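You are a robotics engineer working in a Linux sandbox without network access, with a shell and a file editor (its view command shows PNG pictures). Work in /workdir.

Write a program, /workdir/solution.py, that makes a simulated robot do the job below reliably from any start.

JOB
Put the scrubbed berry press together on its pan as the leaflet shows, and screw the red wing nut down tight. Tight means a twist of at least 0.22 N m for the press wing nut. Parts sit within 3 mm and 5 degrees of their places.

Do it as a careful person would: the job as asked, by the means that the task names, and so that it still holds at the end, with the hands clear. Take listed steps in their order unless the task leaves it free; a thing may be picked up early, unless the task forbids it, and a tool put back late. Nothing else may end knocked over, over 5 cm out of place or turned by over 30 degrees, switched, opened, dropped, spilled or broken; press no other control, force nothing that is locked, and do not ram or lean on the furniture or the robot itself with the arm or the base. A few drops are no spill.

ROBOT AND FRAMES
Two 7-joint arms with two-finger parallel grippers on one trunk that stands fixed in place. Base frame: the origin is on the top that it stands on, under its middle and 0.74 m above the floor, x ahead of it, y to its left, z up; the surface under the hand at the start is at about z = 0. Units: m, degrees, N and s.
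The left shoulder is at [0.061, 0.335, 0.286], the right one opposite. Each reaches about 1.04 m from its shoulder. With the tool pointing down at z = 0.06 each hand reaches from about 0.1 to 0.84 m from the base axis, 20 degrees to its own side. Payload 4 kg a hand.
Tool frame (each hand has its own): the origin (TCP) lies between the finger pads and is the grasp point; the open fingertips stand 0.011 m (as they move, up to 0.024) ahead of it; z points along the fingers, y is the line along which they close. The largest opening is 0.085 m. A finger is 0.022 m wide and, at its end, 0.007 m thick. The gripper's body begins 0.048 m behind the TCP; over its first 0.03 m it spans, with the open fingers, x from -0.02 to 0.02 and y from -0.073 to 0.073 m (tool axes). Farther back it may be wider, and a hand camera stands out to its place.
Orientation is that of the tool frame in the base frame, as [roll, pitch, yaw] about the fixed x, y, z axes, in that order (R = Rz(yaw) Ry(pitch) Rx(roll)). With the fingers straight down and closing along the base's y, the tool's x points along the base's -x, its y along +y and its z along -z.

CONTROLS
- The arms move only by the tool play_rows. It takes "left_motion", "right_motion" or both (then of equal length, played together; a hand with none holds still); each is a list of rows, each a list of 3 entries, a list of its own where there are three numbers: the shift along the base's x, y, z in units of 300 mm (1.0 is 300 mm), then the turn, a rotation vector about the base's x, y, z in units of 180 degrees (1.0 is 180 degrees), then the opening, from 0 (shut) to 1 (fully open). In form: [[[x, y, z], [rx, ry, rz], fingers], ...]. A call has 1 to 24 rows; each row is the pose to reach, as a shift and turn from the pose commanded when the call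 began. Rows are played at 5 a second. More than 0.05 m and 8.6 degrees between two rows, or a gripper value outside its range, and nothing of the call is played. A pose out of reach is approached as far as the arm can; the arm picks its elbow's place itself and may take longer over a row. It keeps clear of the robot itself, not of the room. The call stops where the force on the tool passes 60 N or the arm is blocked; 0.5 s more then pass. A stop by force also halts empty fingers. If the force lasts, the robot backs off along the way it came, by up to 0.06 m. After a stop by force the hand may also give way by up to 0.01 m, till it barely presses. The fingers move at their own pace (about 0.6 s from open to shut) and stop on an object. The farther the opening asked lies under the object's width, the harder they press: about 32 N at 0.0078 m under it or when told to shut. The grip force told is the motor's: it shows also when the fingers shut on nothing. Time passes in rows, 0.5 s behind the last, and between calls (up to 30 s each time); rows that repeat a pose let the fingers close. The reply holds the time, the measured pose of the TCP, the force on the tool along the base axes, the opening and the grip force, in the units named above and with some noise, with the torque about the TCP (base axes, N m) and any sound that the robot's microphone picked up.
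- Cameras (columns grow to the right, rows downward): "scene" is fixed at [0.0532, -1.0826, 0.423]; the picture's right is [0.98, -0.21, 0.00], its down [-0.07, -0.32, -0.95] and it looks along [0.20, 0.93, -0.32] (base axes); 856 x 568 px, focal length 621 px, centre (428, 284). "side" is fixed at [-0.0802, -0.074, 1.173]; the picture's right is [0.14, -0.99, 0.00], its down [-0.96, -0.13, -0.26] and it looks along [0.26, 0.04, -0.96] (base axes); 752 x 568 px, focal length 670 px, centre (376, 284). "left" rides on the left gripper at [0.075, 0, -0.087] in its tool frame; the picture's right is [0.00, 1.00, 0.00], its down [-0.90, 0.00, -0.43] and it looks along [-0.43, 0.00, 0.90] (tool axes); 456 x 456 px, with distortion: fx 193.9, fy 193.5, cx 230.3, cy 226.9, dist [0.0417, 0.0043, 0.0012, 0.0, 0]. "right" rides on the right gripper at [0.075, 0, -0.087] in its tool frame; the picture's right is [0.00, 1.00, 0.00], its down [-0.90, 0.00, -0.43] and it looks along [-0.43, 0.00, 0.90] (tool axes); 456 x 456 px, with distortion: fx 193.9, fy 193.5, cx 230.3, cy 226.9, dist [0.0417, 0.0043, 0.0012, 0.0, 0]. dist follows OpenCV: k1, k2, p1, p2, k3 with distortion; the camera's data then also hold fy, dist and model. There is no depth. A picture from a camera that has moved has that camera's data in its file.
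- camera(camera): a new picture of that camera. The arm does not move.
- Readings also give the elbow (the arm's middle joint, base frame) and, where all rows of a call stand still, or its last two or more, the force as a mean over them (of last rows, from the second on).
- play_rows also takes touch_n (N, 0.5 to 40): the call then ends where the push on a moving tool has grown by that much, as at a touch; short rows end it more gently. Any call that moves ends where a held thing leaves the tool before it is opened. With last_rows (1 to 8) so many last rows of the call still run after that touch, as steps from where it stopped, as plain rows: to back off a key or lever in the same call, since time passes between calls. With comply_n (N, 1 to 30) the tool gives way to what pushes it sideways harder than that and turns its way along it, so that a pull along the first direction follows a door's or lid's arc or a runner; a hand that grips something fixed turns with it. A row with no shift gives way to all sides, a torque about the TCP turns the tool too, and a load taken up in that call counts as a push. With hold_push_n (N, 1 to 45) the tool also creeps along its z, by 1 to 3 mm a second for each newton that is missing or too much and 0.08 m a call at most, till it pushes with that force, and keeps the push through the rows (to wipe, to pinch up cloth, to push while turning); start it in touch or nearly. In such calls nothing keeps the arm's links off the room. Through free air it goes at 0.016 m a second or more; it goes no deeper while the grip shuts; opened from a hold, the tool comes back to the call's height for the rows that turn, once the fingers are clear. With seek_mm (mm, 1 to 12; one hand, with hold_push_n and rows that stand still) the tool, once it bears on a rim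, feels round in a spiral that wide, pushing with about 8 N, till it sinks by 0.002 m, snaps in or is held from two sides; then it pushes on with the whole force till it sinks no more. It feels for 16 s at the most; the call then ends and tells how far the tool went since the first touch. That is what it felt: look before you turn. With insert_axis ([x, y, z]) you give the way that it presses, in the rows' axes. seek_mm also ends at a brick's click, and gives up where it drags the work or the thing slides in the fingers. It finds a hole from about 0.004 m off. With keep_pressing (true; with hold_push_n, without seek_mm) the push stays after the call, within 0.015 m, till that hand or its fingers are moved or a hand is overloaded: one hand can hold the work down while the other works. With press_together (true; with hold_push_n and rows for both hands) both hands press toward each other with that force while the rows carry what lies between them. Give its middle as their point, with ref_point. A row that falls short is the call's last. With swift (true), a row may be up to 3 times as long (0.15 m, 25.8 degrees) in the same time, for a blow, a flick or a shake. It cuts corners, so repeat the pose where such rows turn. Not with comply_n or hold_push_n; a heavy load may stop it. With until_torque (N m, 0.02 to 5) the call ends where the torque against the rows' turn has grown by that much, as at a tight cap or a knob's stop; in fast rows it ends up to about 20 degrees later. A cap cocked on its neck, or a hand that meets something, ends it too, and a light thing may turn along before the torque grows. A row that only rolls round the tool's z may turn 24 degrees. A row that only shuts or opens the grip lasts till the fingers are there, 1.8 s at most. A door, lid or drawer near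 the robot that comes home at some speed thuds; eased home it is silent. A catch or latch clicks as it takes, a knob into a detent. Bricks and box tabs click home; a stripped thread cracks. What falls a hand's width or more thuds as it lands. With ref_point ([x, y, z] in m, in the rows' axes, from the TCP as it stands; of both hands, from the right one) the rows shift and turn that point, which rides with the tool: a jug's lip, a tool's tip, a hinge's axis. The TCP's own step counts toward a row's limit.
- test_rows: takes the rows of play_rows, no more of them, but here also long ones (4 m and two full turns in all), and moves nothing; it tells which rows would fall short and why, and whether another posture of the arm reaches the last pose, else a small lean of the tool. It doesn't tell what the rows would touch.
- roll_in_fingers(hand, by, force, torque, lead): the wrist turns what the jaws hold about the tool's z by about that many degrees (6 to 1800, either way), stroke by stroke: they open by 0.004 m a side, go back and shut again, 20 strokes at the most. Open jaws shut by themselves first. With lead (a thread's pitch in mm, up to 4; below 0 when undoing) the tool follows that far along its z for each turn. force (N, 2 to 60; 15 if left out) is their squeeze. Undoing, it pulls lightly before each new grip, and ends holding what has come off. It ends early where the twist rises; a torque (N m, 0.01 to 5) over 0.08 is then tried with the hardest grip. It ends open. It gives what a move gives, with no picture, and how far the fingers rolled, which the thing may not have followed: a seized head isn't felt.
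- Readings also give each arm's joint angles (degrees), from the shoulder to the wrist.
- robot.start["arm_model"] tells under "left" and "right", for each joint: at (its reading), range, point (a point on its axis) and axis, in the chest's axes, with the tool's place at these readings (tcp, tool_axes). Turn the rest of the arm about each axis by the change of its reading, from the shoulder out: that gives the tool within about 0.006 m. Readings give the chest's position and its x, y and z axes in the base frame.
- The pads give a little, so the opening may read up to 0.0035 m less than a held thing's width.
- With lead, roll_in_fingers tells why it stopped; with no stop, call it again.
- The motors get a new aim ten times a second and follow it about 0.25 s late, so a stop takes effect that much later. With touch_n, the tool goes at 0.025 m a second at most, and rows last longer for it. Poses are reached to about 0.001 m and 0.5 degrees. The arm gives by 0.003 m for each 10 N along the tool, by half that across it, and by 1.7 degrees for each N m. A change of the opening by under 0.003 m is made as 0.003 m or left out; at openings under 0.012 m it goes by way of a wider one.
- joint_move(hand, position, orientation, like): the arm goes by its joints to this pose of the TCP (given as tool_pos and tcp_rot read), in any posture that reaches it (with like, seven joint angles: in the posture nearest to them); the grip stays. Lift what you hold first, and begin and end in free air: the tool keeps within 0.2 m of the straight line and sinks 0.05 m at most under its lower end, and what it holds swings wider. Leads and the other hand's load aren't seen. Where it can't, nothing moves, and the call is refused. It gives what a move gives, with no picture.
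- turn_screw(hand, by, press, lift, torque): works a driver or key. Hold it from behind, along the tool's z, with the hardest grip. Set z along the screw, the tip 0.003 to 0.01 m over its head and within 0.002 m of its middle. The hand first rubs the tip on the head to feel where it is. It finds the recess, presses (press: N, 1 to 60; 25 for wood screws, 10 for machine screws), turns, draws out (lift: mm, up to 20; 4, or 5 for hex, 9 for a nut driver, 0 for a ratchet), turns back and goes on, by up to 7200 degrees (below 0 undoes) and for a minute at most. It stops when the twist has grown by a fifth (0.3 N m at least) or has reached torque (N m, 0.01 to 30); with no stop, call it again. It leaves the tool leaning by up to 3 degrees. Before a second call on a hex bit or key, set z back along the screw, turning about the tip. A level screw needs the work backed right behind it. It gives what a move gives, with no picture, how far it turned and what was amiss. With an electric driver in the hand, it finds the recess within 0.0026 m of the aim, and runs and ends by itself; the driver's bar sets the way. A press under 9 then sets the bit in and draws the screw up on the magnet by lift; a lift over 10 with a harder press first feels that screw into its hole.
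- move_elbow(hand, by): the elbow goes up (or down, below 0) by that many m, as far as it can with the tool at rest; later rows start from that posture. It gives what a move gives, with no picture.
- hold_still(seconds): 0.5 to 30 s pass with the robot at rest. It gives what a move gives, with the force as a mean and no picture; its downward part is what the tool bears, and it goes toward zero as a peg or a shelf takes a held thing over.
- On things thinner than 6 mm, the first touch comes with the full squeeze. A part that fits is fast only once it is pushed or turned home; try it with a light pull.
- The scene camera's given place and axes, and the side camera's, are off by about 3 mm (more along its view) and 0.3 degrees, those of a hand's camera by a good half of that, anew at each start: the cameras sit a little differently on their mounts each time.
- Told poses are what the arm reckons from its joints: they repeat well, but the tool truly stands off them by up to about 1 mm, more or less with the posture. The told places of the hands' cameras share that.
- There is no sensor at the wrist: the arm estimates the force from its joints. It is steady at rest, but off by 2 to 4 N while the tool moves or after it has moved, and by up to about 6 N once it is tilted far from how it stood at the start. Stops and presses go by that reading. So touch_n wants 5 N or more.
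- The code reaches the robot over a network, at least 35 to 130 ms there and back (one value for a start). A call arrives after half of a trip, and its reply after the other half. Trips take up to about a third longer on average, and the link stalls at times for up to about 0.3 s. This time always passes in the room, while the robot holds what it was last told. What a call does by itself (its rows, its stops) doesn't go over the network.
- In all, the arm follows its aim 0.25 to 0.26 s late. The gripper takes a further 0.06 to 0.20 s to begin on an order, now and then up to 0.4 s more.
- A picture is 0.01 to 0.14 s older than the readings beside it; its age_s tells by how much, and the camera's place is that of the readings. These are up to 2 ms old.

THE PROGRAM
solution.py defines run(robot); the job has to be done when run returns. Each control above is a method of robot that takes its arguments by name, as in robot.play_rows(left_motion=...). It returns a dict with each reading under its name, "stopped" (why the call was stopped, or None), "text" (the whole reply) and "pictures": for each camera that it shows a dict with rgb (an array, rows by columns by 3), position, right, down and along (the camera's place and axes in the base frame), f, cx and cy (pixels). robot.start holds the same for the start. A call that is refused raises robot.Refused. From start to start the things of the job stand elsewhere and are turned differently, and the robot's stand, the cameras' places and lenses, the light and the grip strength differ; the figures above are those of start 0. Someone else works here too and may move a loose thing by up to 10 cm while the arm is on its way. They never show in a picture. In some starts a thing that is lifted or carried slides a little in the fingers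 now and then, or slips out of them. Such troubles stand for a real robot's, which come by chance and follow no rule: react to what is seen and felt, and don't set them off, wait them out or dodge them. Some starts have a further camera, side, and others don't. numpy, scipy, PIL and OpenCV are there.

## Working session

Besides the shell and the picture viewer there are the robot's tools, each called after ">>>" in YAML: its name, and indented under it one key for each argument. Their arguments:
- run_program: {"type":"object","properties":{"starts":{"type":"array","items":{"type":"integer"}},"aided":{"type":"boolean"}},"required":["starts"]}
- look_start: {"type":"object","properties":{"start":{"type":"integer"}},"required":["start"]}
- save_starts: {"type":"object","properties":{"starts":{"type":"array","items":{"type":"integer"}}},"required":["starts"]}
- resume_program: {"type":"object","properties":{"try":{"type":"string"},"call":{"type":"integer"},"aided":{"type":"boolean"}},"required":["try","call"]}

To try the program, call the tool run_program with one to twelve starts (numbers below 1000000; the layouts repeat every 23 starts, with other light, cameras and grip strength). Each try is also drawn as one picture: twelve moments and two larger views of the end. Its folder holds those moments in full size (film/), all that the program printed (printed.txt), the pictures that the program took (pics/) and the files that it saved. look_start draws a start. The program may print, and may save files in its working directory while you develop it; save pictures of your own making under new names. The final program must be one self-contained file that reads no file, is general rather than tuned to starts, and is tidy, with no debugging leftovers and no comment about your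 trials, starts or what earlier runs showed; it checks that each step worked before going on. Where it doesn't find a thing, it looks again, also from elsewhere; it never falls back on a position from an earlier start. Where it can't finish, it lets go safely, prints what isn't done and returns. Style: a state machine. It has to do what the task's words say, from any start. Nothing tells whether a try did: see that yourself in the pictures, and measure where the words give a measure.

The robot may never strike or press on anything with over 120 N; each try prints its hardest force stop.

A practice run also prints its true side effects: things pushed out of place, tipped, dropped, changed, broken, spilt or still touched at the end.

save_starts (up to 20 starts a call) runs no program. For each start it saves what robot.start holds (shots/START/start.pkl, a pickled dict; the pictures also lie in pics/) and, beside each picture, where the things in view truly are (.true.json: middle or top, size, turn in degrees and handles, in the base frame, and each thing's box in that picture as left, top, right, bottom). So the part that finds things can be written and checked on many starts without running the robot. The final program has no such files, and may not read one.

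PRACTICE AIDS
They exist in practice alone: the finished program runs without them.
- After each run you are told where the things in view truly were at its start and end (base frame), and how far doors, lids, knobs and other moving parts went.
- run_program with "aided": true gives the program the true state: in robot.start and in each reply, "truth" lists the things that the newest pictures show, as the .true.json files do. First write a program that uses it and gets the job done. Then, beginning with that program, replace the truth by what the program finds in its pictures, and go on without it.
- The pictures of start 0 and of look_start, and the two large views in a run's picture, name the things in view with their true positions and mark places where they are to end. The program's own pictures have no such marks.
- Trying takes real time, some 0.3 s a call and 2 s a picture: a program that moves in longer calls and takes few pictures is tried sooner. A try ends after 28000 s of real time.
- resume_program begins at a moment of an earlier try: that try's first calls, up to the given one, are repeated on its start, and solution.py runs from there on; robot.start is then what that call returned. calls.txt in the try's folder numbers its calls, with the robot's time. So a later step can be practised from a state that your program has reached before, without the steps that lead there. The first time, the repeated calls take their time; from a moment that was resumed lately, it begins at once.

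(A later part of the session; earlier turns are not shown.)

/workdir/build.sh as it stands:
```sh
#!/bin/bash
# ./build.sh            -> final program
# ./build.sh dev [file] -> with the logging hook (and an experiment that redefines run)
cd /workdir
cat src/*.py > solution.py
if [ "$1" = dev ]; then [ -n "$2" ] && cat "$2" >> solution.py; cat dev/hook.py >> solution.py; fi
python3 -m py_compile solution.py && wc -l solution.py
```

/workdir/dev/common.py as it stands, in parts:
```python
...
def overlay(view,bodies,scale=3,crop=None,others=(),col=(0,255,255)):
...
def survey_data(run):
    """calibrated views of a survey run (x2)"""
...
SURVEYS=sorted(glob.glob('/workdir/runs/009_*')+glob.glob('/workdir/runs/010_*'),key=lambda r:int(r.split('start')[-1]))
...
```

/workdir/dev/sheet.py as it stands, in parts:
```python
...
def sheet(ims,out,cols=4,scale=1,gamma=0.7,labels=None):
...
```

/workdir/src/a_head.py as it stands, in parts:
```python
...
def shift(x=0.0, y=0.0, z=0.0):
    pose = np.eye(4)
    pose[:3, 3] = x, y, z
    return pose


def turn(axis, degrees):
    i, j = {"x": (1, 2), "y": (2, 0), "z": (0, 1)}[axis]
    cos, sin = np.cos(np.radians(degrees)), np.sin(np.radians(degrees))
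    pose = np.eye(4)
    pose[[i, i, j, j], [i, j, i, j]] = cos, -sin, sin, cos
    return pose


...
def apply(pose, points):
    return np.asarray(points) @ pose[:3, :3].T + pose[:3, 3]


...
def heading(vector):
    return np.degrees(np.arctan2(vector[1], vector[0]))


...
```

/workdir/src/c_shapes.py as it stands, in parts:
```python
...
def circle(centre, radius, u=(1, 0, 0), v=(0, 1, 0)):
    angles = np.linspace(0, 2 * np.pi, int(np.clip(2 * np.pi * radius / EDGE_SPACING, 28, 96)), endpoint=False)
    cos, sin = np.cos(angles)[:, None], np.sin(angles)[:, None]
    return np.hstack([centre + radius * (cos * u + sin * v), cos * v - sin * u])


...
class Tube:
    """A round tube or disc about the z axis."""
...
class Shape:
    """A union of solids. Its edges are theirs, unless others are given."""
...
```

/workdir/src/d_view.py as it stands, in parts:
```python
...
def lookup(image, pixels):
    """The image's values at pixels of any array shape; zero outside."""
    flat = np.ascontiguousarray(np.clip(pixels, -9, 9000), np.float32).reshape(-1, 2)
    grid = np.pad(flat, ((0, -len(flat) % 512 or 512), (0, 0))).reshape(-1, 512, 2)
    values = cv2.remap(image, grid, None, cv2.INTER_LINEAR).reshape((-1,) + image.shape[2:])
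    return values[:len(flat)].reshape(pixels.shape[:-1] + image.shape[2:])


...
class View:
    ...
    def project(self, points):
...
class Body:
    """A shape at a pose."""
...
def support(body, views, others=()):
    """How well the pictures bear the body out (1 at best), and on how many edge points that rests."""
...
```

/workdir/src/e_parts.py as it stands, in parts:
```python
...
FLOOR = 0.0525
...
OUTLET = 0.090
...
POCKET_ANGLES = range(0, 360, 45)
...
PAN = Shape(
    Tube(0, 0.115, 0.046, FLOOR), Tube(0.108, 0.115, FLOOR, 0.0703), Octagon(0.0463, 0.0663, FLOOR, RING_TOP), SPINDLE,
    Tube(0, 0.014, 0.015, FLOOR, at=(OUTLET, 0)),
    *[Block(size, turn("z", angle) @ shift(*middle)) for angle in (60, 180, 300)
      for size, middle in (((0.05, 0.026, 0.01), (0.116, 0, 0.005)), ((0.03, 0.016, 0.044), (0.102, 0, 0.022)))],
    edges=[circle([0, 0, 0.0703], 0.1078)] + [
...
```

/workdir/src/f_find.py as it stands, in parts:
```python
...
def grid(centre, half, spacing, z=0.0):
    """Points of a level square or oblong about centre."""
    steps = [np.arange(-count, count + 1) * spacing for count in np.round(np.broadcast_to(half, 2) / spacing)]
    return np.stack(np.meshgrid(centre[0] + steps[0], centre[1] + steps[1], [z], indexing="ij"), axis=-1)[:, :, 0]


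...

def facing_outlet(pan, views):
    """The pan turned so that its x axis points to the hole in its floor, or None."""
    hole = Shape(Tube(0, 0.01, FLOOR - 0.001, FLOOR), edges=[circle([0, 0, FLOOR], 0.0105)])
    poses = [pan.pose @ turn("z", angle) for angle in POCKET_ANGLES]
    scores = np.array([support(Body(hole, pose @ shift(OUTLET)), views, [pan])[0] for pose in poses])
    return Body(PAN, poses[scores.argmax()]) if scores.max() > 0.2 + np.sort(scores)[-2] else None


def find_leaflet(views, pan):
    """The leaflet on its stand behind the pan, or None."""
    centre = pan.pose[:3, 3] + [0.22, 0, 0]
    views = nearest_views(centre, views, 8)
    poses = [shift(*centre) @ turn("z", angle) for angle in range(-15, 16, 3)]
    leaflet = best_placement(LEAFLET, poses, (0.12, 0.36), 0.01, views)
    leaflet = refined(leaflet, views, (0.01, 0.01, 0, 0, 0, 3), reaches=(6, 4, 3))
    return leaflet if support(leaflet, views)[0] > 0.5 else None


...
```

```bash
cd /workdir && cat dev/common.py dev/hook.py dev/fake.py dev/sheet.py; cat /tmp/t.py; ls runs runs/011* | head -80
```

```text
import sys,pickle,glob,json,time,os
sys.path.insert(0,'/workdir/dev')
exec(''.join(open(f).read() for f in sorted(glob.glob('/workdir/src/*.py'))),globals())
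from sheet import sheet
from geo import ld,plane,ortho,onz
np.set_printoptions(precision=4,suppress=True,linewidth=200)
def overlay(view,bodies,scale=3,crop=None,others=(),col=(0,255,255)):
    im=cv2.resize(np.clip(view.image,0,255).astype(np.uint8),None,fx=scale,fy=scale,interpolation=cv2.INTER_CUBIC)
    m=cv2.resize(view.clear,None,fx=scale,fy=scale)<0.5; im[m,2]=np.minimum(255,im[m,2].astype(int)+40)
    for b in bodies:
        e=b.visible_edges(view,[o for o in others if o is not b])
        for u in view.project(apply(b.pose,e[:,:3])): cv2.circle(im,tuple(((u+.5)*scale-.5).round().astype(int).tolist()),1 if scale>2 else 0,col,-1)
    if crop:
        c=(view.project(bodies[0].middle)*scale).astype(int); h=crop*scale//2
        im=np.pad(im,((2*h,2*h),(2*h,2*h),(0,0))); c=np.clip(c,-h,456*scale+h)+2*h; im=im[c[1]-h:c[1]+h,c[0]-h:c[0]+h]
    return im
def records(run):
    out=[]
    with open(f'{run}/log.pkl','rb') as f:
        while True:
            try: out.append(pickle.load(f))
            except (EOFError,pickle.UnpicklingError): return out
def survey_data(run):
    """calibrated views of a survey run (x2)"""
    R=records(run); st=R[0][2]
    class Rb: start=st
    rd=Readings(Rb); arms={h:Arm(rd,h) for h in('left','right')}
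    fv=[a.first_view for a in arms.values()]
    for v in fv: learn_cast(v)
    pan=find_pan(fv); V={h:[] for h in arms}
    for n,kw,r in R[1:]:
        if n=='camera': V[kw['camera']].append(View(r['pictures'][kw['camera']],arms[kw['camera']].lens,0.085))
    P=[calibrate(arms[h].lens,pan,V[h][:4]) for h in arms]
    s=int(run.split('start')[-1])
    tr=json.load(open(f'/workdir/shots/{s%23}/pics/000_left.true.json'))['things']
    return arms,P,V,tr
SURVEYS=sorted(glob.glob('/workdir/runs/009_*')+glob.glob('/workdir/runs/010_*'),key=lambda r:int(r.split('start')[-1]))
KIND={'outlet strainer':STRAINER,'drain plate':DRAIN_PLATE,'wooden press plate':PRESS_PLATE,'spacer block':SPACER,'thrust collar':COLLAR,'oak stave':STAVE,'basket hoop':HOOP} if 'STRAINER' in globals() else {}
def true_body(t):
    return Body(KIND[t['name']].shape,shift(t['centre'][0],t['centre'][1],t['foot_top_z'][0])@turn('z',t['yaw']))


# ---- dev hook
import pickle as _pickle, time as _time, traceback as _tb
np.set_printoptions(precision=4, suppress=True, linewidth=220)
class _Logged:
    def __init__(s, robot):
        s.robot, s.start, s.Refused, s.n = robot, robot.start, robot.Refused, 0
        s.f = open('log.pkl', 'wb'); _pickle.dump(('start', {}, robot.start), s.f); s.t0 = _time.time()
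    def __getattr__(s, name):
        def call(**kw):
            s.n += 1; t = _time.time()
            try:
                r = getattr(s.robot, name)(**kw)
            except s.robot.Refused as e:
                _pickle.dump((name, kw, str(e)), s.f); print('   #%d' % s.n, name, 'REFUSED', e); raise
            _pickle.dump((name, kw, r), s.f); s.f.flush()
            h = kw.get('hand') or kw.get('camera') or ('left' if 'left_motion' in kw else 'right')
            o = {k: v for k, v in kw.items() if not k.endswith('motion') and k not in ('hand', 'position', 'orientation')}
            if 'like' in o: o['like'] = np.round(o['like']).astype(int).tolist()
            if h + '_tool_pos' in r:
                known = set(s.start) | {'truth'}
                extra = {k: v for k, v in r.items() if k not in known and 'mean' not in k}
                print('   #%d %.1fs(%d)' % (s.n, r['time_s'], _time.time() - s.t0), name[:5], h[0], len(kw.get(h + '_motion', '')), o or '', r[h + '_tool_pos'], r[h + '_tcp_rot'], 'F', r[h + '_wrist_force'], 'T', r[h + '_ft_torque'],
                      'w', r[h + '_gripper_width'], r[h + '_grip_force'], 'q', np.round(r[h + '_joint angles']).astype(int).tolist(), r['stopped'] or '', extra or '', list(r['pictures']) or '')
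            else:
                print('   #%d' % s.n, name, o, '' if name == 'camera' else r['text'][:300])
            return r
        return call
_run = run
def run(robot):
    try:
        _run(_Logged(robot))
    except Exception:
        print(_tb.format_exc())
    print('cpu', _time.process_time())
    print('\n' * 3000)
"""A kinematic stand-in for dry runs of the planning code."""
from common import *
class Fake:
    class Refused(Exception): pass
    def __init__(s,start):
        s.start=start; s.v=dict(start); s.k={h:Kinematics(start,h) for h in('left','right')}; s.n=0
    def setq(s,h,q):
        T=s.k[h].pose(q); s.v[h+'_joint angles']=np.degrees(q).tolist(); s.v[h+'_tool_pos']=T[:3,3].tolist(); s.v[h+'_tcp_rot']=Rotation.from_matrix(T[:3,:3]).as_euler('xyz',degrees=True).tolist()
    def joint_move(s,hand,position,orientation,like):
        s.n+=1; s.setq(hand,np.radians(like)); print('  jm',hand,np.round(like),np.round(position,3)); return dict(s.v)
    def camera(s,camera): return {'pictures':{camera:s.start['pictures'][camera]}}
import sys,pickle,cv2,numpy as np
def load(f):
    if f.endswith('.png'): return cv2.imread(f)[:,:,::-1]
    r=pickle.load(open(f,'rb')); return list(r['pictures'].values())[0]['rgb']
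def sheet(ims,out,cols=4,scale=1,gamma=0.7,labels=None):
    L=[]
    for i,im in enumerate(ims):
        im=(255*(im/255.)**gamma).astype(np.uint8)
        im=cv2.resize(im,None,fx=scale,fy=scale,interpolation=cv2.INTER_CUBIC if scale>=1 else cv2.INTER_AREA)
        if L and im.shape!=L[0].shape: im=cv2.resize(im,L[0].shape[1::-1])
        cv2.putText(im,str(labels[i] if labels else i),(5,20),0,0.6,(255,255,0),2); L.append(im)
    while len(L)%cols: L.append(0*L[0])
    cv2.imwrite(out,np.vstack([np.hstack(L[i:i+cols]) for i in range(0,len(L),cols)])[:,:,::-1])
if __name__=='__main__':
    sheet([load(f) for f in sys.argv[4:]],sys.argv[1],int(sys.argv[2]),float(sys.argv[3]),labels=[f.split('/')[-1][:-4] for f in sys.argv[4:]])
import sys; sys.path.insert(0,'/workdir/dev')
from fake import *
import pickle
for s in range(int(sys.argv[1]),23,2):
    st=pickle.load(open(f'/workdir/shots/{s}/start.pkl','rb')); f=Fake(st); f.joint_move_=f.joint_move
    import io,contextlib
    j=Job(f); views=[a.first_view for a in j.arms]
    for v in views: learn_cast(v)
    j.world=w=World(j.arms,find_pan(views)); lf=find_leaflet(views,w.pan)
    if lf: w.furniture.append(lf)
    tr=json.load(open(f'/workdir/shots/{s}/pics/000_left.true.json'))['things']
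    j.parts=[Part(KIND[t['name']].shape,true_body(t).pose,KIND[t['name']]) for t in tr]
    S=[p for p in j.parts if p.kind is STAVE]; p=S[0].pose.copy(); p[:3,3]=np.mean([b.pose[:3,3] for b in S],0)*[1,1,0]; j.rack=Body(RACK,p)
    w.things+=j.parts+[j.rack]; line=f'{s} lf={lf is not None} '; t0=time.time()
    with contextlib.redirect_stdout(io.StringIO()) as buf:
        j.park(j.arms[1]); j.park(j.arms[0])
    for seat in SEATS[:-1]:
        part=next(p for p in j.parts if p.kind is seat.kind and not p.seat)
        with contextlib.redirect_stdout(io.StringIO()) as buf:
            try:
                arm,way=j.plan(part,seat); j.travel(arm,way.top,hand_spheres(.085)); hold=inverse(part.pose)@way.end
                w.things.remove(part); back=j.way_to_seat(arm,seat,hold,arm.posture); j.travel(arm,back.top,np.vstack([hand_spheres(part.kind.width),part.spheres(hold)])); w.things.append(part); ok=True
            except Setback as e: ok=str(e)
        o=eval(buf.getvalue().split('\n')[0].split(' ',1)[1][len(seat.kind.name):])
        line+=f'{seat.kind.name[:3]}:'+(f'{o[0][0]:.1f}{o[0][1]}{o[0][2]}{"s"*o[0][3]} ' if ok is True else f'[{ok}] ')
        part.seat=seat; part.pose=w.pan.pose@seat.pose
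    print(line,f.n,round(time.time()-t0),flush=True)
runs:
003_start5
004_start0
005_start0
006_start0
007_start0
008_start21
009_start0
009_start19
010_start10
010_start11
010_start13
010_start17
010_start18
010_start2
010_start21
010_start3
010_start4
010_start5
010_start6
010_start8
011_start0
011_start10
011_start20
011_start4

runs/011_start0:
calls.txt
film
film.png
log.pkl
pics
printed.txt
solution.py

runs/011_start10:
calls.txt
film
film.png
log.pkl
pics
printed.txt
solution.py

runs/011_start20:
calls.txt
film
film.png
log.pkl
pics
printed.txt
solution.py

runs/011_start4:
calls.txt
film
film.png
log.pkl
pics
printed.txt
solution.py
```

View /workdir/start0/pics/000_scene.png

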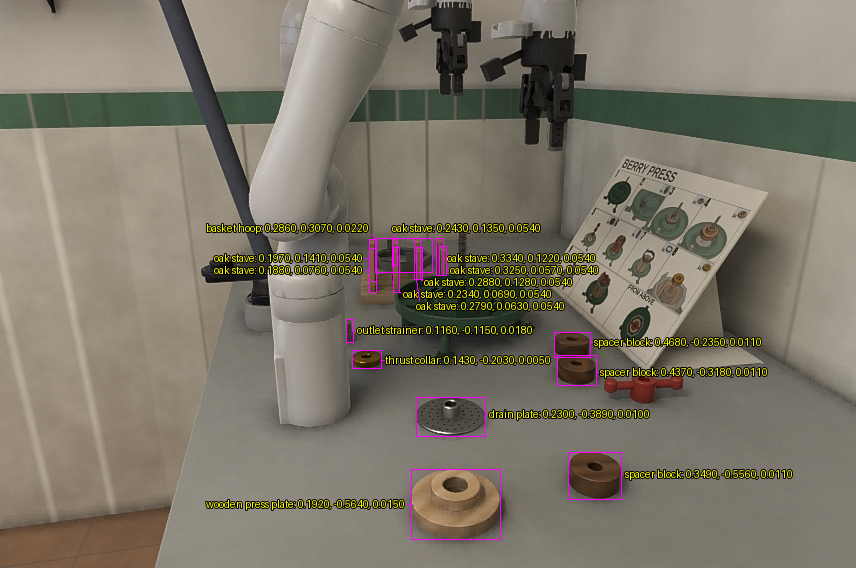

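```bash
cd /workdir && cat > /tmp/o.py <<'E'
import sys; sys.path.insert(0,'/workdir/dev')
from common import *
ims=[]
for run in SURVEYS[:14]:
    arms,P,V,tr=survey_data(run)
    for h,pan in zip(arms,P):
        vs=V[h][:4]
        out=[]
        for a in POCKET_ANGLES:
            pose=pan.pose@turn('z',a)@shift(OUTLET)
            hole=Shape(Tube(0,0.01,FLOOR-.001,FLOOR),edges=[circle([0,0,FLOOR],0.0105)])
            out.append(support(Body(hole,pose),vs,[pan])[0])
        print(run,h,np.round(heading(pan.pose[:3,0]),1),np.round(out,2))
        if len(ims)<16:
            for v in vs:
                ims.append(overlay(v,[Body(hole,pan.pose@shift(OUTLET))],scale=4,crop=60))
sheet(ims,'/workdir/v/o.png',cols=4,gamma=0.6)
E
python3 /tmp/o.py
```

```text
/workdir/runs/009_start0 left 179.9 [0.47 0.07 0.07 0.11 0.15 0.39 0.21 0.11]
/workdir/runs/009_start0 right 180.0 [0.42 0.07 0.08 0.1  0.11 0.32 0.15 0.08]
/workdir/runs/010_start2 left 179.8 [0.41 0.08 0.14 0.08 0.14 0.31 0.19 0.12]
/workdir/runs/010_start2 right -179.9 [0.44 0.08 0.12 0.09 0.13 0.33 0.19 0.08]
/workdir/runs/010_start3 left -180.0 [0.49 0.09 0.05 0.11 0.13 0.37 0.2  0.12]
/workdir/runs/010_start3 right 179.8 [0.4  0.08 0.1  0.09 0.13 0.3  0.15 0.09]
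/workdir/runs/010_start4 left -179.7 [0.41 0.09 0.14 0.08 0.16 0.34 0.2  0.08]
/workdir/runs/010_start4 right -179.9 [0.52 0.08 0.11 0.09 0.13 0.34 0.2  0.1 ]
/workdir/runs/010_start5 left 179.9 [0.45 0.11 0.12 0.12 0.15 0.31 0.2  0.1 ]
/workdir/runs/010_start5 right 179.8 [0.45 0.11 0.08 0.09 0.14 0.25 0.16 0.06]
/workdir/runs/010_start6 left -179.9 [0.51 0.16 0.09 0.11 0.13 0.34 0.19 0.1 ]
/workdir/runs/010_start6 right 179.9 [0.43 0.07 0.09 0.07 0.09 0.23 0.19 0.06]
/workdir/runs/010_start8 left 180.0 [0.45 0.06 0.1  0.07 0.15 0.35 0.15 0.06]
/workdir/runs/010_start8 right -180.0 [0.42 0.11 0.1  0.11 0.16 0.33 0.2  0.1 ]
/workdir/runs/010_start10 left 179.8 [0.51 0.09 0.06 0.13 0.16 0.41 0.18 0.1 ]
/workdir/runs/010_start10 right 179.9 [0.5  0.1  0.08 0.12 0.16 0.34 0.17 0.1 ]
/workdir/runs/010_start11 left 179.9 [0.5  0.1  0.07 0.11 0.13 0.4  0.21 0.11]
/workdir/runs/010_start11 right 179.7 [0.44 0.09 0.08 0.05 0.12 0.31 0.19 0.08]
/workdir/runs/010_start13 left 179.9 [0.49 0.12 0.09 0.11 0.14 0.32 0.19 0.11]
/workdir/runs/010_start13 right -179.8 [0.41 0.08 0.15 0.08 0.1  0.31 0.18 0.08]
/workdir/runs/010_start17 left 179.9 [0.42 0.1  0.11 0.12 0.14 0.28 0.19 0.07]
/workdir/runs/010_start17 right -179.9 [0.47 0.08 0.1  0.09 0.13 0.32 0.21 0.08]
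/workdir/runs/010_start18 left 179.8 [0.37 0.12 0.07 0.09 0.14 0.38 0.18 0.12]
/workdir/runs/010_start18 right -179.9 [0.4  0.1  0.12 0.11 0.13 0.28 0.19 0.1 ]
/workdir/runs/009_start19 left -179.8 [0.28 0.07 0.09 0.08 0.13 0.23 0.12 0.11]
/workdir/runs/009_start19 right -179.8 [0.48 0.08 0.11 0.09 0.13 0.31 0.18 0.11]
/workdir/runs/010_start21 left 180.0 [0.43 0.14 0.06 0.09 0.14 0.33 0.21 0.1 ]
/workdir/runs/010_start21 right 179.9 [0.45 0.08 0.09 0.09 0.12 0.31 0.2  0.12]
```

View /workdir/v/o.png

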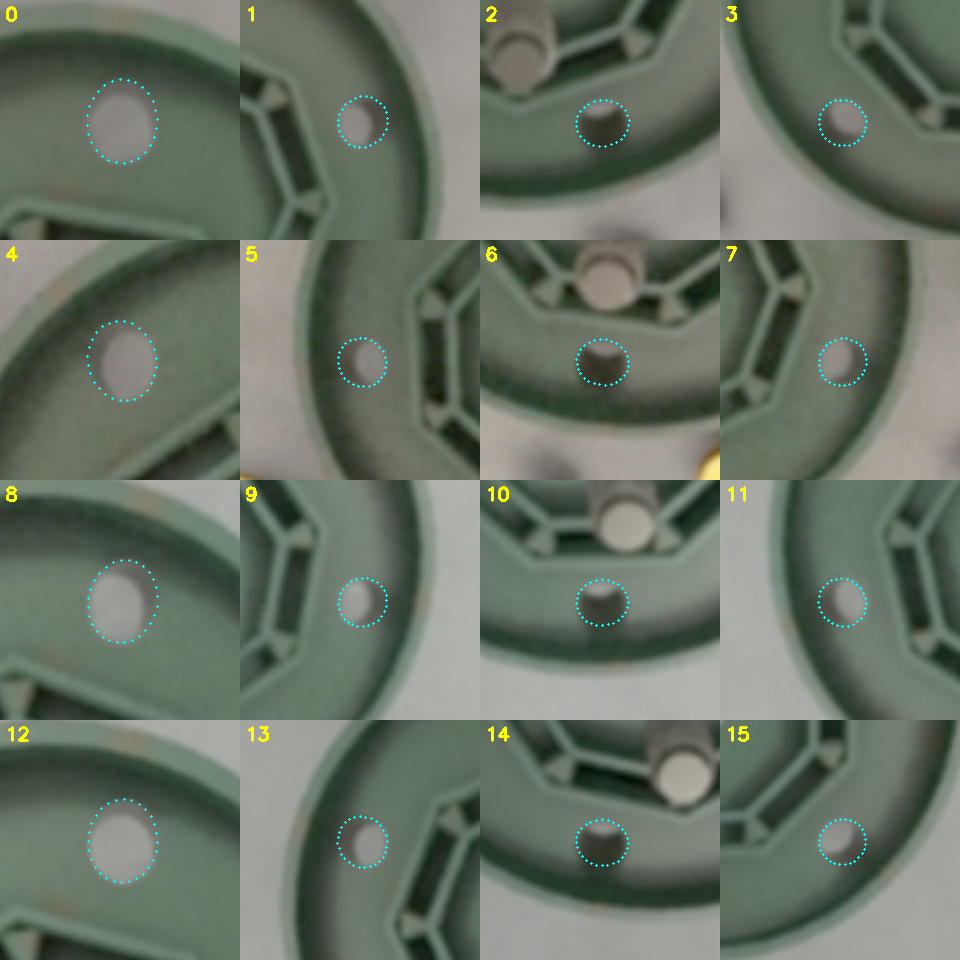

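```bash
cd /workdir && cat > /tmp/o.py <<'E'
import sys; sys.path.insert(0,'/workdir/dev')
from common import *
ims=[]
for run in SURVEYS[:2]:
    arms,P,V,tr=survey_data(run)
    for h,pan in list(zip(arms,P))[:1]:
        vs=V[h][:4]
        hole=Shape(Tube(0,0.01,FLOOR-.001,FLOOR),edges=[circle([0,0,FLOOR],0.0105)])
        for v in vs:
            ims.append(overlay(v,[Body(hole,pan.pose@turn('z',225)@shift(OUTLET))],scale=3,crop=130))
sheet(ims,'/workdir/v/o.png',cols=4,gamma=0.6)
E
python3 /tmp/o.py
```

```text
(no output)
```

View /workdir/v/o.png

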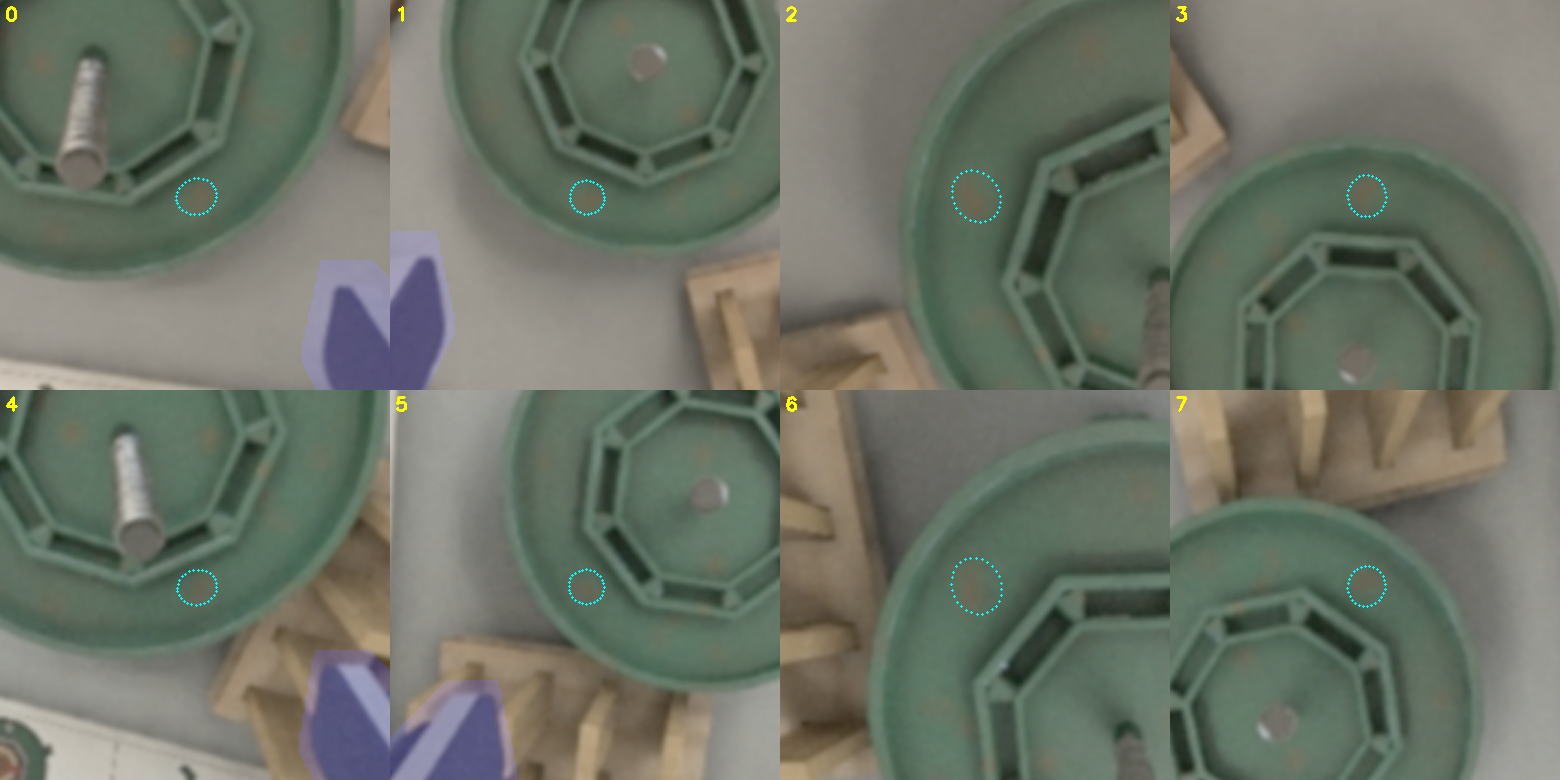

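```bash
cd /workdir && python3 - <<'E'
import re
s=open('src/f_find.py').read()
old=s[s.index('def facing_outlet'):s.index('def find_leaflet')]
new='''def facing_outlet(pan, views):
    """The pan turned so that its x axis points to the hole in its floor, or None. Stains have less contrast."""
    patch = grid((OUTLET, 0), 0.008, 0.002, FLOOR).reshape(-1, 3)
    poses = [pan.pose @ turn("z", angle) for angle in POCKET_ANGLES]
    greys = np.array([[lookup(view.image, view.project(apply(pose, patch))).mean(axis=1) for view in views]
                      for pose in poses])
    contrasts = np.median(greys.std(axis=2) / (greys.mean(axis=2) + 1), axis=1)
    print(np.round(contrasts, 2))
    return Body(PAN, poses[contrasts.argmax()]) if contrasts.max() > 1.5 * np.sort(contrasts)[-2] else None


'''
open('src/f_find.py','w').write(s.replace(old,new))
E
cat > /tmp/o.py <<'E'
import sys; sys.path.insert(0,'/workdir/dev')
from common import *
for run in SURVEYS:
    arms,P,V,tr=survey_data(run)
    for h,pan in list(zip(arms,P)):
        if facing_outlet(pan,V[h][:4]) is None: print('FAIL')
E
python3 /tmp/o.py
```

```text
[0.34 0.11 0.07 0.02 0.02 0.04 0.02 0.02]
[0.32 0.11 0.08 0.03 0.03 0.04 0.03 0.03]
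[0.34 0.12 0.05 0.02 0.02 0.03 0.02 0.02]
[0.35 0.13 0.05 0.02 0.02 0.03 0.02 0.02]
[0.35 0.1  0.08 0.02 0.02 0.03 0.02 0.02]
[0.31 0.1  0.07 0.02 0.03 0.04 0.02 0.03]
[0.33 0.12 0.04 0.02 0.02 0.03 0.02 0.02]
[0.34 0.13 0.05 0.02 0.02 0.02 0.02 0.02]
[0.35 0.09 0.05 0.02 0.02 0.03 0.02 0.02]
[0.34 0.11 0.05 0.02 0.03 0.03 0.03 0.03]
[0.33 0.09 0.05 0.02 0.03 0.03 0.02 0.02]
[0.34 0.12 0.05 0.03 0.03 0.05 0.03 0.03]
[0.31 0.1  0.07 0.03 0.03 0.04 0.03 0.03]
[0.32 0.1  0.06 0.02 0.02 0.03 0.02 0.02]
[0.33 0.1  0.07 0.02 0.03 0.05 0.02 0.03]
[0.36 0.1  0.07 0.02 0.02 0.04 0.02 0.02]
[0.34 0.08 0.08 0.02 0.02 0.03 0.01 0.02]
[0.34 0.08 0.09 0.03 0.03 0.05 0.03 0.03]
[0.37 0.1  0.05 0.02 0.02 0.04 0.02 0.02]
[0.36 0.11 0.05 0.02 0.02 0.03 0.03 0.03]
[0.33 0.11 0.06 0.02 0.03 0.03 0.03 0.03]
[0.34 0.13 0.05 0.02 0.02 0.03 0.02 0.02]
[0.32 0.09 0.07 0.02 0.02 0.04 0.02 0.01]
[0.33 0.1  0.06 0.02 0.03 0.04 0.02 0.02]
[0.26 0.11 0.08 0.02 0.03 0.03 0.04 0.02]
[0.32 0.12 0.05 0.02 0.02 0.03 0.02 0.03]
[0.28 0.08 0.06 0.02 0.02 0.04 0.02 0.02]
[0.33 0.1  0.05 0.02 0.03 0.03 0.02 0.02]
```

```bash
cd /workdir && sed -i '/print(np.round(contrasts, 2))/d' src/f_find.py && ./build.sh dev
```

```text
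1326 solution.py
```

>>> run_program:
  starts: [0,4,10,20]
  aided: true

```text
start 0: the program ran to its end; ended at 294 s after 158 calls; force stops 0; side effects: none; picture: runs/012_start0/film.png
truly, at the start (base frame, m): outlet strainer middle [0.116, -0.115, 0.018], turned -11.0 degrees; drain plate middle [0.23, -0.389, 0.01], turned -20.0 degrees; wooden press plate middle [0.192, -0.564, 0.015], turned 39.0 degrees; spacer block middle [0.468, -0.235, 0.011], turned -9.0 degrees; spacer block middle [0.437, -0.318, 0.011], turned -116.0 degrees; spacer block middle [0.349, -0.556, 0.011], turned -2.0 degrees; thrust collar middle [0.143, -0.203, 0.005], turned 23.0 degrees; oak stave middle [0.197, 0.141, 0.054], turned -98.0 degrees; oak stave middle [0.243, 0.135, 0.054], turned -98.0 degrees; oak stave middle [0.288, 0.128, 0.054], turned -98.0 degrees; oak stave middle [0.334, 0.122, 0.054], turned -98.0 degrees; oak stave middle [0.188, 0.076, 0.054], turned -98.0 degrees; oak stave middle [0.234, 0.069, 0.054], turned -98.0 degrees; oak stave middle [0.279, 0.063, 0.054], turned -98.0 degrees; oak stave middle [0.325, 0.057, 0.054], turned -98.0 degrees; basket hoop middle [0.286, 0.307, 0.022], turned -79.0 degrees
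truly, at the end (base frame, m): outlet strainer middle [0.224, -0.125, 0.061], turned 124.0 degrees; drain plate middle [0.314, -0.125, 0.065], turned -25.0 degrees; wooden press plate middle [0.314, -0.124, 0.074], turned 133.0 degrees; spacer block middle [0.468, -0.235, 0.011], turned -9.0 degrees; spacer block middle [0.438, -0.32, 0.011], turned -123.0 degrees; spacer block middle [0.349, -0.556, 0.011], turned -2.0 degrees; thrust collar middle [0.143, -0.203, 0.005], turned 23.0 degrees; oak stave middle [0.197, 0.141, 0.054], turned -98.0 degrees; oak stave middle [0.243, 0.135, 0.054], turned -98.0 degrees; oak stave middle [0.288, 0.128, 0.054], turned -98.0 degrees; oak stave middle [0.334, 0.122, 0.054], turned -98.0 degrees; oak stave middle [0.188, 0.076, 0.054], turned -98.0 degrees; oak stave middle [0.234, 0.069, 0.054], turned -98.0 degrees; oak stave middle [0.279, 0.063, 0.054], turned -98.0 degrees; oak stave middle [0.325, 0.057, 0.054], turned -98.0 degrees; basket hoop middle [0.286, 0.307, 0.022], turned -79.0 degrees

start 4: the program ran to its end; ended at 122 s after 49 calls; force stops 0; side effects: none; picture: runs/012_start4/film.png
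truly, at the start (base frame, m): outlet strainer middle [0.279, -0.146, 0.018], turned 86.0 degrees; drain plate middle [0.117, -0.125, 0.01], turned 106.0 degrees; wooden press plate middle [0.377, -0.184, 0.015], turned -141.0 degrees; spacer block middle [0.473, 0.007, 0.011], turned 174.0 degrees; spacer block middle [0.095, 0.064, 0.011], turned 90.0 degrees; spacer block middle [0.652, -0.042, 0.011], turned -65.0 degrees; thrust collar middle [0.276, -0.002, 0.005], turned 159.0 degrees; oak stave middle [0.351, 0.402, 0.054], turned -122.0 degrees; oak stave middle [0.39, 0.377, 0.054], turned -122.0 degrees; oak stave middle [0.429, 0.353, 0.054], turned -122.0 degrees; oak stave middle [0.468, 0.328, 0.054], turned -122.0 degrees; oak stave middle [0.316, 0.346, 0.054], turned -122.0 degrees; oak stave middle [0.355, 0.322, 0.054], turned -122.0 degrees; oak stave middle [0.394, 0.297, 0.054], turned -122.0 degrees; oak stave middle [0.433, 0.273, 0.054], turned -122.0 degrees; basket hoop middle [0.202, 0.58, 0.022], turned -35.0 degrees
truly, at the end (base frame, m): outlet strainer middle [0.361, -0.096, 0.018], turned 81.0 degrees; drain plate middle [0.117, -0.125, 0.01], turned 106.0 degrees; wooden press plate middle [0.377, -0.184, 0.015], turned -141.0 degrees; spacer block middle [0.473, 0.007, 0.011], turned 174.0 degrees; spacer block middle [0.095, 0.064, 0.011], turned 90.0 degrees; spacer block middle [0.652, -0.042, 0.011], turned -65.0 degrees; thrust collar middle [0.276, -0.002, 0.005], turned 159.0 degrees; oak stave middle [0.351, 0.402, 0.054], turned -122.0 degrees; oak stave middle [0.39, 0.377, 0.054], turned -122.0 degrees; oak stave middle [0.429, 0.353, 0.054], turned -122.0 degrees; oak stave middle [0.468, 0.328, 0.054], turned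 -122.0 degrees; oak stave middle [0.316, 0.346, 0.054], turned -122.0 degrees; oak stave middle [0.355, 0.322, 0.054], turned -122.0 degrees; oak stave middle [0.394, 0.297, 0.054], turned -122.0 degrees; oak stave middle [0.433, 0.273, 0.054], turned -122.0 degrees; basket hoop middle [0.202, 0.58, 0.022], turned -35.0 degrees

start 10: the program ran to its end; ended at 511 s after 289 calls; force stops 0; side effects: berry stave6 is still touched; picture: runs/012_start10/film.png
truly, at the start (base frame, m): outlet strainer middle [0.147, 0.054, 0.018], turned 105.0 degrees; drain plate middle [0.172, -0.156, 0.01], turned 8.0 degrees; wooden press plate middle [0.241, -0.555, 0.015], turned 115.0 degrees; spacer block middle [0.547, -0.33, 0.011], turned 154.0 degrees; spacer block middle [0.297, -0.365, 0.011], turned -140.0 degrees; spacer block middle [0.188, -0.379, 0.011], turned -70.0 degrees; thrust collar middle [0.43, -0.474, 0.005], turned 125.0 degrees; oak stave middle [0.174, 0.215, 0.054], turned -91.0 degrees; oak stave middle [0.22, 0.214, 0.054], turned -91.0 degrees; oak stave middle [0.266, 0.213, 0.054], turned -91.0 degrees; oak stave middle [0.312, 0.212, 0.054], turned -91.0 degrees; oak stave middle [0.173, 0.149, 0.054], turned -91.0 degrees; oak stave middle [0.219, 0.148, 0.054], turned -91.0 degrees; oak stave middle [0.265, 0.147, 0.054], turned -91.0 degrees; oak stave middle [0.311, 0.146, 0.054], turned -91.0 degrees; basket hoop middle [0.403, 0.333, 0.022], turned 87.0 degrees
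truly, at the end (base frame, m): outlet strainer middle [0.224, -0.075, 0.061], turned -76.0 degrees; drain plate middle [0.315, -0.076, 0.065], turned 1.0 degrees; wooden press plate middle [0.314, -0.076, 0.074], turned -155.0 degrees; spacer block middle [0.315, -0.076, 0.1], turned -144.0 degrees; spacer block middle [0.314, -0.075, 0.122], turned -107.0 degrees; spacer block middle [0.315, -0.076, 0.144], turned -54.0 degrees; thrust collar middle [0.43, -0.474, 0.005], turned 125.0 degrees; oak stave middle [0.174, 0.215, 0.054], turned -91.0 degrees; oak stave middle [0.22, 0.214, 0.054], turned -91.0 degrees; oak stave middle [0.266, 0.213, 0.054], turned -91.0 degrees; oak stave middle [0.312, 0.212, 0.054], turned -91.0 degrees; oak stave middle [0.173, 0.149, 0.054], turned -91.0 degrees; oak stave middle [0.218, 0.148, 0.054], turned -91.0 degrees; oak stave middle [0.276, -0.116, 0.114], turned -45.0 degrees; oak stave middle [0.259, -0.075, 0.103], turned 90.0 degrees; basket hoop middle [0.403, 0.333, 0.022], turned 87.0 degrees

start 20: the program ran to its end; ended at 160 s after 65 calls; force stops 0; side effects: berry strainer is still touched; picture: runs/012_start20/film.png
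truly, at the start (base frame, m): outlet strainer middle [0.256, -0.198, 0.018], turned 45.0 degrees; drain plate middle [0.149, -0.038, 0.01], turned -16.0 degrees; wooden press plate middle [0.162, -0.182, 0.015], turned -162.0 degrees; spacer block middle [0.28, -0.032, 0.011], turned 119.0 degrees; spacer block middle [0.427, -0.004, 0.011], turned 65.0 degrees; spacer block middle [0.387, -0.215, 0.011], turned 126.0 degrees; thrust collar middle [0.53, -0.123, 0.005], turned 131.0 degrees; oak stave middle [0.272, 0.402, 0.054], turned -94.0 degrees; oak stave middle [0.317, 0.399, 0.054], turned -94.0 degrees; oak stave middle [0.363, 0.396, 0.054], turned -94.0 degrees; oak stave middle [0.409, 0.392, 0.054], turned -94.0 degrees; oak stave middle [0.267, 0.336, 0.054], turned -94.0 degrees; oak stave middle [0.313, 0.333, 0.054], turned -94.0 degrees; oak stave middle [0.359, 0.33, 0.054], turned -94.0 degrees; oak stave middle [0.405, 0.327, 0.054], turned -94.0 degrees; basket hoop middle [0.418, 0.62, 0.022], turned -35.0 degrees
truly, at the end (base frame, m): outlet strainer middle [0.226, 0.172, 0.073], turned -166.0 degrees; drain plate middle [0.149, -0.038, 0.01], turned -16.0 degrees; wooden press plate middle [0.162, -0.182, 0.015], turned -162.0 degrees; spacer block middle [0.28, -0.032, 0.011], turned 119.0 degrees; spacer block middle [0.427, -0.004, 0.011], turned 65.0 degrees; spacer block middle [0.387, -0.215, 0.011], turned 126.0 degrees; thrust collar middle [0.53, -0.123, 0.005], turned 131.0 degrees; oak stave middle [0.272, 0.402, 0.054], turned -94.0 degrees; oak stave middle [0.317, 0.399, 0.054], turned -94.0 degrees; oak stave middle [0.363, 0.396, 0.054], turned -94.0 degrees; oak stave middle [0.409, 0.392, 0.054], turned -94.0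 degrees; oak stave middle [0.267, 0.336, 0.054], turned -94.0 degrees; oak stave middle [0.313, 0.333, 0.054], turned -94.0 degrees; oak stave middle [0.359, 0.33, 0.054], turned -94.0 degrees; oak stave middle [0.405, 0.327, 0.054], turned -94.0 degrees; basket hoop middle [0.418, 0.62, 0.022], turned -35.0 degrees
```

```bash
cd /workdir && for s in 0 4 10 20; do echo == $s; grep -v -E '^$|^   #' runs/012_start$s/printed.txt | grep -v -E '^  File|^    |^Traceback' | cut -c1-200 | tail -n +9; done
```

```text
== 0
plan strainer [(np.float64(1.91), 'l', 0, 0, np.float64(0.95)), (np.float64(2.17), 'l', 2, 0, np.float64(1.02)), (np.float64(2.19), 'l', 1, 0, np.float64(1.05)), (np.float64(3.36), 'l', 3, 0, np.float
locate strainer [ 0.3909 -1.3309  0.      0.      0.      0.    ] 0.48 41
locate strainer [-0.0881  0.7765  0.      0.      0.      0.    ] 0.65 77
measure strainer [-2.7753  0.1743  1.5183 -0.0104 -0.9937 -0.0001] 0.55 pan [-0.0141 -0.1667 -0.    ] [ 0.82 69.  ]
measure strainer [-0.0232 -0.0823  0.0563  0.0036  0.0318  0.0001] 0.57 pan [-0.1527 -0.0447 -0.0006] [ 0.8 42. ]
insert strainer short 0.8 stopped in row 7 (left hand): the force on the tool changed by as much as was asked; the commanded pose now lies on the row's line, as far along as the tool got [-0.2  0.9  1
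plan drain plate [(np.float64(1.8), 'l', 0, 0, np.float64(0.78)), (np.float64(1.97), 'l', 2, 0, np.float64(0.73)), (np.float64(2.07), 'l', 1, 0, np.float64(0.84)), (np.float64(2.12), 'r', 0, 0, np.flo
locate drain plate [ 1.4286 -0.4896  0.      0.      0.      0.    ] 0.79 152
locate drain plate [-0.1432  0.5813  0.      0.      0.      0.    ] 0.85 123
measure drain plate [-0.312  -0.3962 -0.4934  0.048  -0.0917  0.0569] 0.85 pan [ 0.2736  0.3866 -0.005 ] [  0.37 155.  ]
measure drain plate [-0.0123 -0.0682  0.056   0.0194  0.0652  0.0229] 0.87 pan [ 0.2602  0.3802 -0.0031] [ 0.84 29.  ]
insert drain plate short 1.8 stopped in row 14 (left hand): the force on the tool changed by as much as was asked; the commanded pose now lies on the row's line, as far along as the tool got [-1.3 -0.
plan press plate [(np.float64(1.58), 'r', 0, 0, np.float64(0.5)), (np.float64(1.8), 'r', 1, 0, np.float64(0.5)), (np.float64(1.98), 'r', 2, 0, np.float64(0.59)), (np.float64(2.07), 'l', 1, 1, np.float
locate press plate [ 0.2951 -0.3446  0.      0.      0.      0.    ] 0.9 189
locate press plate [ 0.1615 -0.0769  0.      0.      0.      0.    ] 0.83 170
measure press plate [-3.1403  0.6364 -0.6835 -0.0127  0.249  -0.0105] 0.89 pan [-0.2043  0.1521  0.0047] [  0.38 389.  ]
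measure press plate [ 0.1029 -0.0418 -0.0376  0.0234  0.1525  0.0192] 0.87 pan [ 0.123   0.1541 -0.0014] [ 0.88 49.  ]
insert press plate short 2.5 stopped in row 14 (right hand): the force on the tool changed by as much as was asked; the commanded pose now lies on the row's line, as far along as the tool got [-0.2  0
plan spacer [(np.float64(1.13), 'r', 0, 0, np.float64(0.59)), (np.float64(1.27), 'r', 1, 0, np.float64(0.59)), (np.float64(1.33), 'r', 2, 0, np.float64(0.6)), (np.float64(1.61), 'r', 4, 0, np.float64(
locate spacer [0.457  0.0362 0.     0.     0.     0.    ] 0.89 95
locate spacer [0.0959 0.2515 0.     0.     0.     0.    ] 0.89 107
<run_path>.Setback: stopped in row 5 (right hand): the held thing left the tool; the commanded pose is now the measured one
cpu 29.649136471
== 4
plan strainer [(np.float64(2.03), 'r', 1, 0, np.float64(1.26)), (np.float64(2.09), 'r', 2, 0, np.float64(1.32)), (np.float64(2.26), 'r', 0, 0, np.float64(1.13)), (np.float64(3.26), 'r', 3, 0, np.float
locate strainer [-1.0873  0.0736  0.      0.      0.      0.    ] 0.7 40
locate strainer [ 0.7003 -0.2461  0.      0.      0.      0.    ] 0.18 57
<run_path>.Setback: the strainer is not between the fingers
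cpu 27.310734765
== 10
plan strainer [(np.float64(2.02), 'r', 0, 0, np.float64(1.29)), (np.float64(2.26), 'l', 2, 0, np.float64(1.03)), (np.float64(2.32), 'l', 1, 0, np.float64(1.1)), (np.float64(2.41), 'l', 0, 0, np.float6
locate strainer [-0.9143 -0.2939  0.      0.      0.      0.    ] 0.53 46
locate strainer [ 0.3518 -0.7626  0.      0.      0.      0.    ] 0.62 76
measure strainer [ 0.0758  0.1004  2.528  -0.0104 -0.8699 -0.0001] 0.59 pan [-0.6227  0.3176 -0.0043] [ 0.84 67.  ]
measure strainer [ 0.4014 -0.0087 -0.3432 -0.01    0.2241 -0.0001] 0.62 pan [-0.1832 -0.1821  0.0013] [ 0.81 45.  ]
insert strainer short 0.3 stopped in row 8 (right hand): the force on the tool changed by as much as was asked; the commanded pose now lies on the row's line, as far along as the tool got [-1.1  0.8 -
plan drain plate [(np.float64(3.12), 'l', 2, 0, np.float64(0.8)), (np.float64(3.51), 'l', 0, 0, np.float64(1.0))]
locate drain plate [1.2851 0.0561 0.     0.     0.     0.    ] 0.8 188
locate drain plate [-0.5062 -0.5963  0.      0.      0.      0.    ] 0.71 159
measure drain plate [-0.7034  0.0664  0.7346 -0.191  -0.6628  0.1695] 0.72 pan [ 0.4136  0.1062 -0.0046] [  0.93 406.  ]
measure drain plate [ 0.0373  0.1048 -0.1973 -0.0581 -0.0804  0.0509] 0.71 pan [ 0.7876 -0.154  -0.003 ] [  0.93 419.  ]
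insert drain plate short 2.1 stopped in row 14 (left hand): the force on the tool changed by as much as was asked; the commanded pose now lies on the row's line, as far along as the tool got [ 1.9 -0.
plan press plate [(np.float64(1.61), 'r', 0, 0, np.float64(0.43)), (np.float64(1.8), 'r', 1, 0, np.float64(0.48)), (np.float64(1.88), 'r', 2, 0, np.float64(0.6))]
locate press plate [-0.3576 -0.6974  0.      0.      0.      0.    ] 0.92 189
locate press plate [ 0.2859 -0.1021  0.      0.      0.      0.    ] 0.88 174
measure press plate [ 1.9799 -1.0921  2.309   0.031  -0.1436  0.0263] 0.86 pan [-0.1188 -0.5963  0.0035] [  0.36 402.  ]
measure press plate [ 0.253  -0.0146 -0.1004 -0.0096  0.3536 -0.008 ] 0.89 pan [-0.3302 -0.2458  0.0022] [ 0.9 67. ]
insert press plate short 3.1 stopped in row 14 (right hand): the force on the tool changed by as much as was asked; the commanded pose now lies on the row's line, as far along as the tool got [-3.3  0
plan spacer [(np.float64(1.15), 'r', 0, 0, np.float64(0.58)), (np.float64(1.25), 'r', 1, 0, np.float64(0.58)), (np.float64(1.33), 'r', 2, 0, np.float64(0.6)), (np.float64(1.65), 'r', 4, 0, np.float64(
locate spacer [ 0.1761 -0.9357  0.      0.      0.      0.    ] 0.89 95
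locate spacer [0.2057 0.3143 0.     0.     0.     0.    ] 0.89 108
measure spacer [ 1.7302 -0.1817  0.922  -0.0042  1.687  -0.0034] 0.81 pan [-0.3617 -0.2386  0.0013] [  0.41 414.  ]
measure spacer [-0.0265  0.0221  0.0619 -0.0178 -0.193  -0.0141] 0.8 pan [ 0.0144 -0.2055  0.0016] [  0.92 190.  ]
insert spacer short 3.5 stopped in row 6 (right hand): the force on the tool changed by as much as was asked; the commanded pose now lies on the row's line, as far along as the tool got [0.3 3.4 1.8]
plan spacer [(np.float64(1.27), 'r', 0, 0, np.float64(0.61)), (np.float64(1.44), 'r', 1, 0, np.float64(0.64)), (np.float64(1.53), 'r', 2, 0, np.float64(0.7)), (np.float64(1.79), 'r', 4, 0, np.float64(
locate spacer [-0.1167 -1.0306  0.      0.      0.      0.    ] 0.9 95
locate spacer [0.3886 0.4463 0.     0.     0.     0.    ] 0.89 108
measure spacer [ 0.6824  0.5738  0.5814 -0.0129  1.4202 -0.0104] 0.83 pan [-0.1914 -0.1869  0.0001] [  0.4 413. ]
measure spacer [-0.0799  0.0584  0.066  -0.0141 -0.044  -0.0112] 0.86 pan [-0.0753 -0.144   0.0025] [  0.91 176.  ]
insert spacer short 3.2 stopped in row 24 (right hand): the force on the tool changed by as much as was asked; the commanded pose now lies on the row's line, as far along as the tool got [-1.2  0.6  3
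plan spacer [(np.float64(1.57), 'r', 0, 0, np.float64(0.72)), (np.float64(1.72), 'r', 2, 0, np.float64(0.75)), (np.float64(2.03), 'r', 4, 0, np.float64(0.68)), (np.float64(2.05), 'l', 0, 1, np.float64
locate spacer [ 0.0715 -0.5839  0.      0.      0.      0.    ] 0.9 95
locate spacer [0.4338 0.3631 0.     0.     0.     0.    ] 0.87 107
measure spacer [ 1.0322 -0.5102  0.6326 -0.0158  1.4188 -0.0129] 0.82 pan [-0.0967 -0.1789  0.0014] [  0.36 413.  ]
measure spacer [-0.138  -0.0195  0.2141  0.0291 -0.0591  0.0231] 0.83 pan [-0.1508 -0.2885  0.0025] [  0.91 178.  ]
insert spacer short 3.2 stopped in row 19 (right hand): the force on the tool changed by as much as was asked; the commanded pose now lies on the row's line, as far along as the tool got [0.5 2.4 2.6]
plan stave [(np.float64(2.08), 'r', 1, 0, np.float64(1.3)), (np.float64(2.14), 'r', 2, 0, np.float64(1.05)), (np.float64(2.16), 'r', 0, 0, np.float64(1.23)), (np.float64(2.2), 'l', 0, 0, np.float64(1.
locate stave [-1.4753 -0.6713 -0.      0.      0.      1.0897] 0.44 92
locate stave [0.9435 0.5415 0.     0.     0.     1.2168] 0.61 96
measure stave [ 1.5108  0.4885 -0.7624 -0.2859  0.4381 -0.086 ] 0.82 pan [ 0.0673 -0.5208  0.0111] [  0.93 245.  ]
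measure stave [-1.7577  0.003   3.8958  0.0024 -0.0566  0.002 ] 0.82 pan [-0.0478 -0.321   0.0085] [  0.93 240.  ]
insert stave short -0.7 stopped in row 8 (right hand): the force on the tool changed by as much as was asked; the commanded pose now lies on the row's line, as far along as the tool got [-2.2  1.6 -0.
plan stave [(np.float64(1.93), 'r', 1, 0, np.float64(1.03)), (np.float64(1.93), 'r', 2, 0, np.float64(1.03)), (np.float64(2.04), 'r', 0, 0, np.float64(1.2)), (np.float64(2.15), 'l', 1, 0, np.float64(1
locate stave [-0.4125  2.5775  0.      0.      0.      0.7721] 0.24 93
locate stave [0.4393 0.6766 0.     0.     0.     1.0515] 0.38 96
measure stave [ 5.3426 -0.1073 -0.6767  0.0197  3.7304 -0.0007] 0.79 pan [ 0.0584 -0.6296  0.0016] [  0.91 201.  ]
measure stave [-4.4302  0.0156  1.3207 -0.3307 -1.6377 -0.1128] 0.64 pan [-0.0443 -0.2341  0.0047] [  0.91 208.  ]
insert stave short 13.0 stopped in row 6 (right hand): the force on the tool changed by as much as was asked; the commanded pose now lies on the row's line, as far along as the tool got [-1.6  2.4  1.
<run_path>.Setback: the stave did not go home
cpu 34.982642877
== 20
plan strainer [(np.float64(2.22), 'r', 1, 0, np.float64(1.41)), (np.float64(2.24), 'r', 2, 0, np.float64(1.3)), (np.float64(3.06), 'r', 3, 0, np.float64(2.03))]
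locate strainer [-0.0503  0.1728  0.      0.      0.      0.    ] 0.65 41
locate strainer [0.2829 0.0517 0.     0.     0.     0.    ] 0.61 57
measure strainer [-2.0745 -1.6275  2.036  -0.0063 -0.258  -0.0024] 0.68 pan [-0.4552  0.4535 -0.0114] [  0.93 453.  ]
measure strainer [-0.0581 -0.0558  0.0024  0.0121 -0.1312  0.0045] 0.62 pan [-0.1734  0.4313 -0.0054] [  0.92 446.  ]
insert strainer short 11.3 stopped in row 5 (right hand): the force on the tool changed by as much as was asked; the commanded pose now lies on the row's line, as far along as the tool got [ 0.5 -1.8 
<run_path>.Setback: the strainer did not go home
cpu 26.926762077
```

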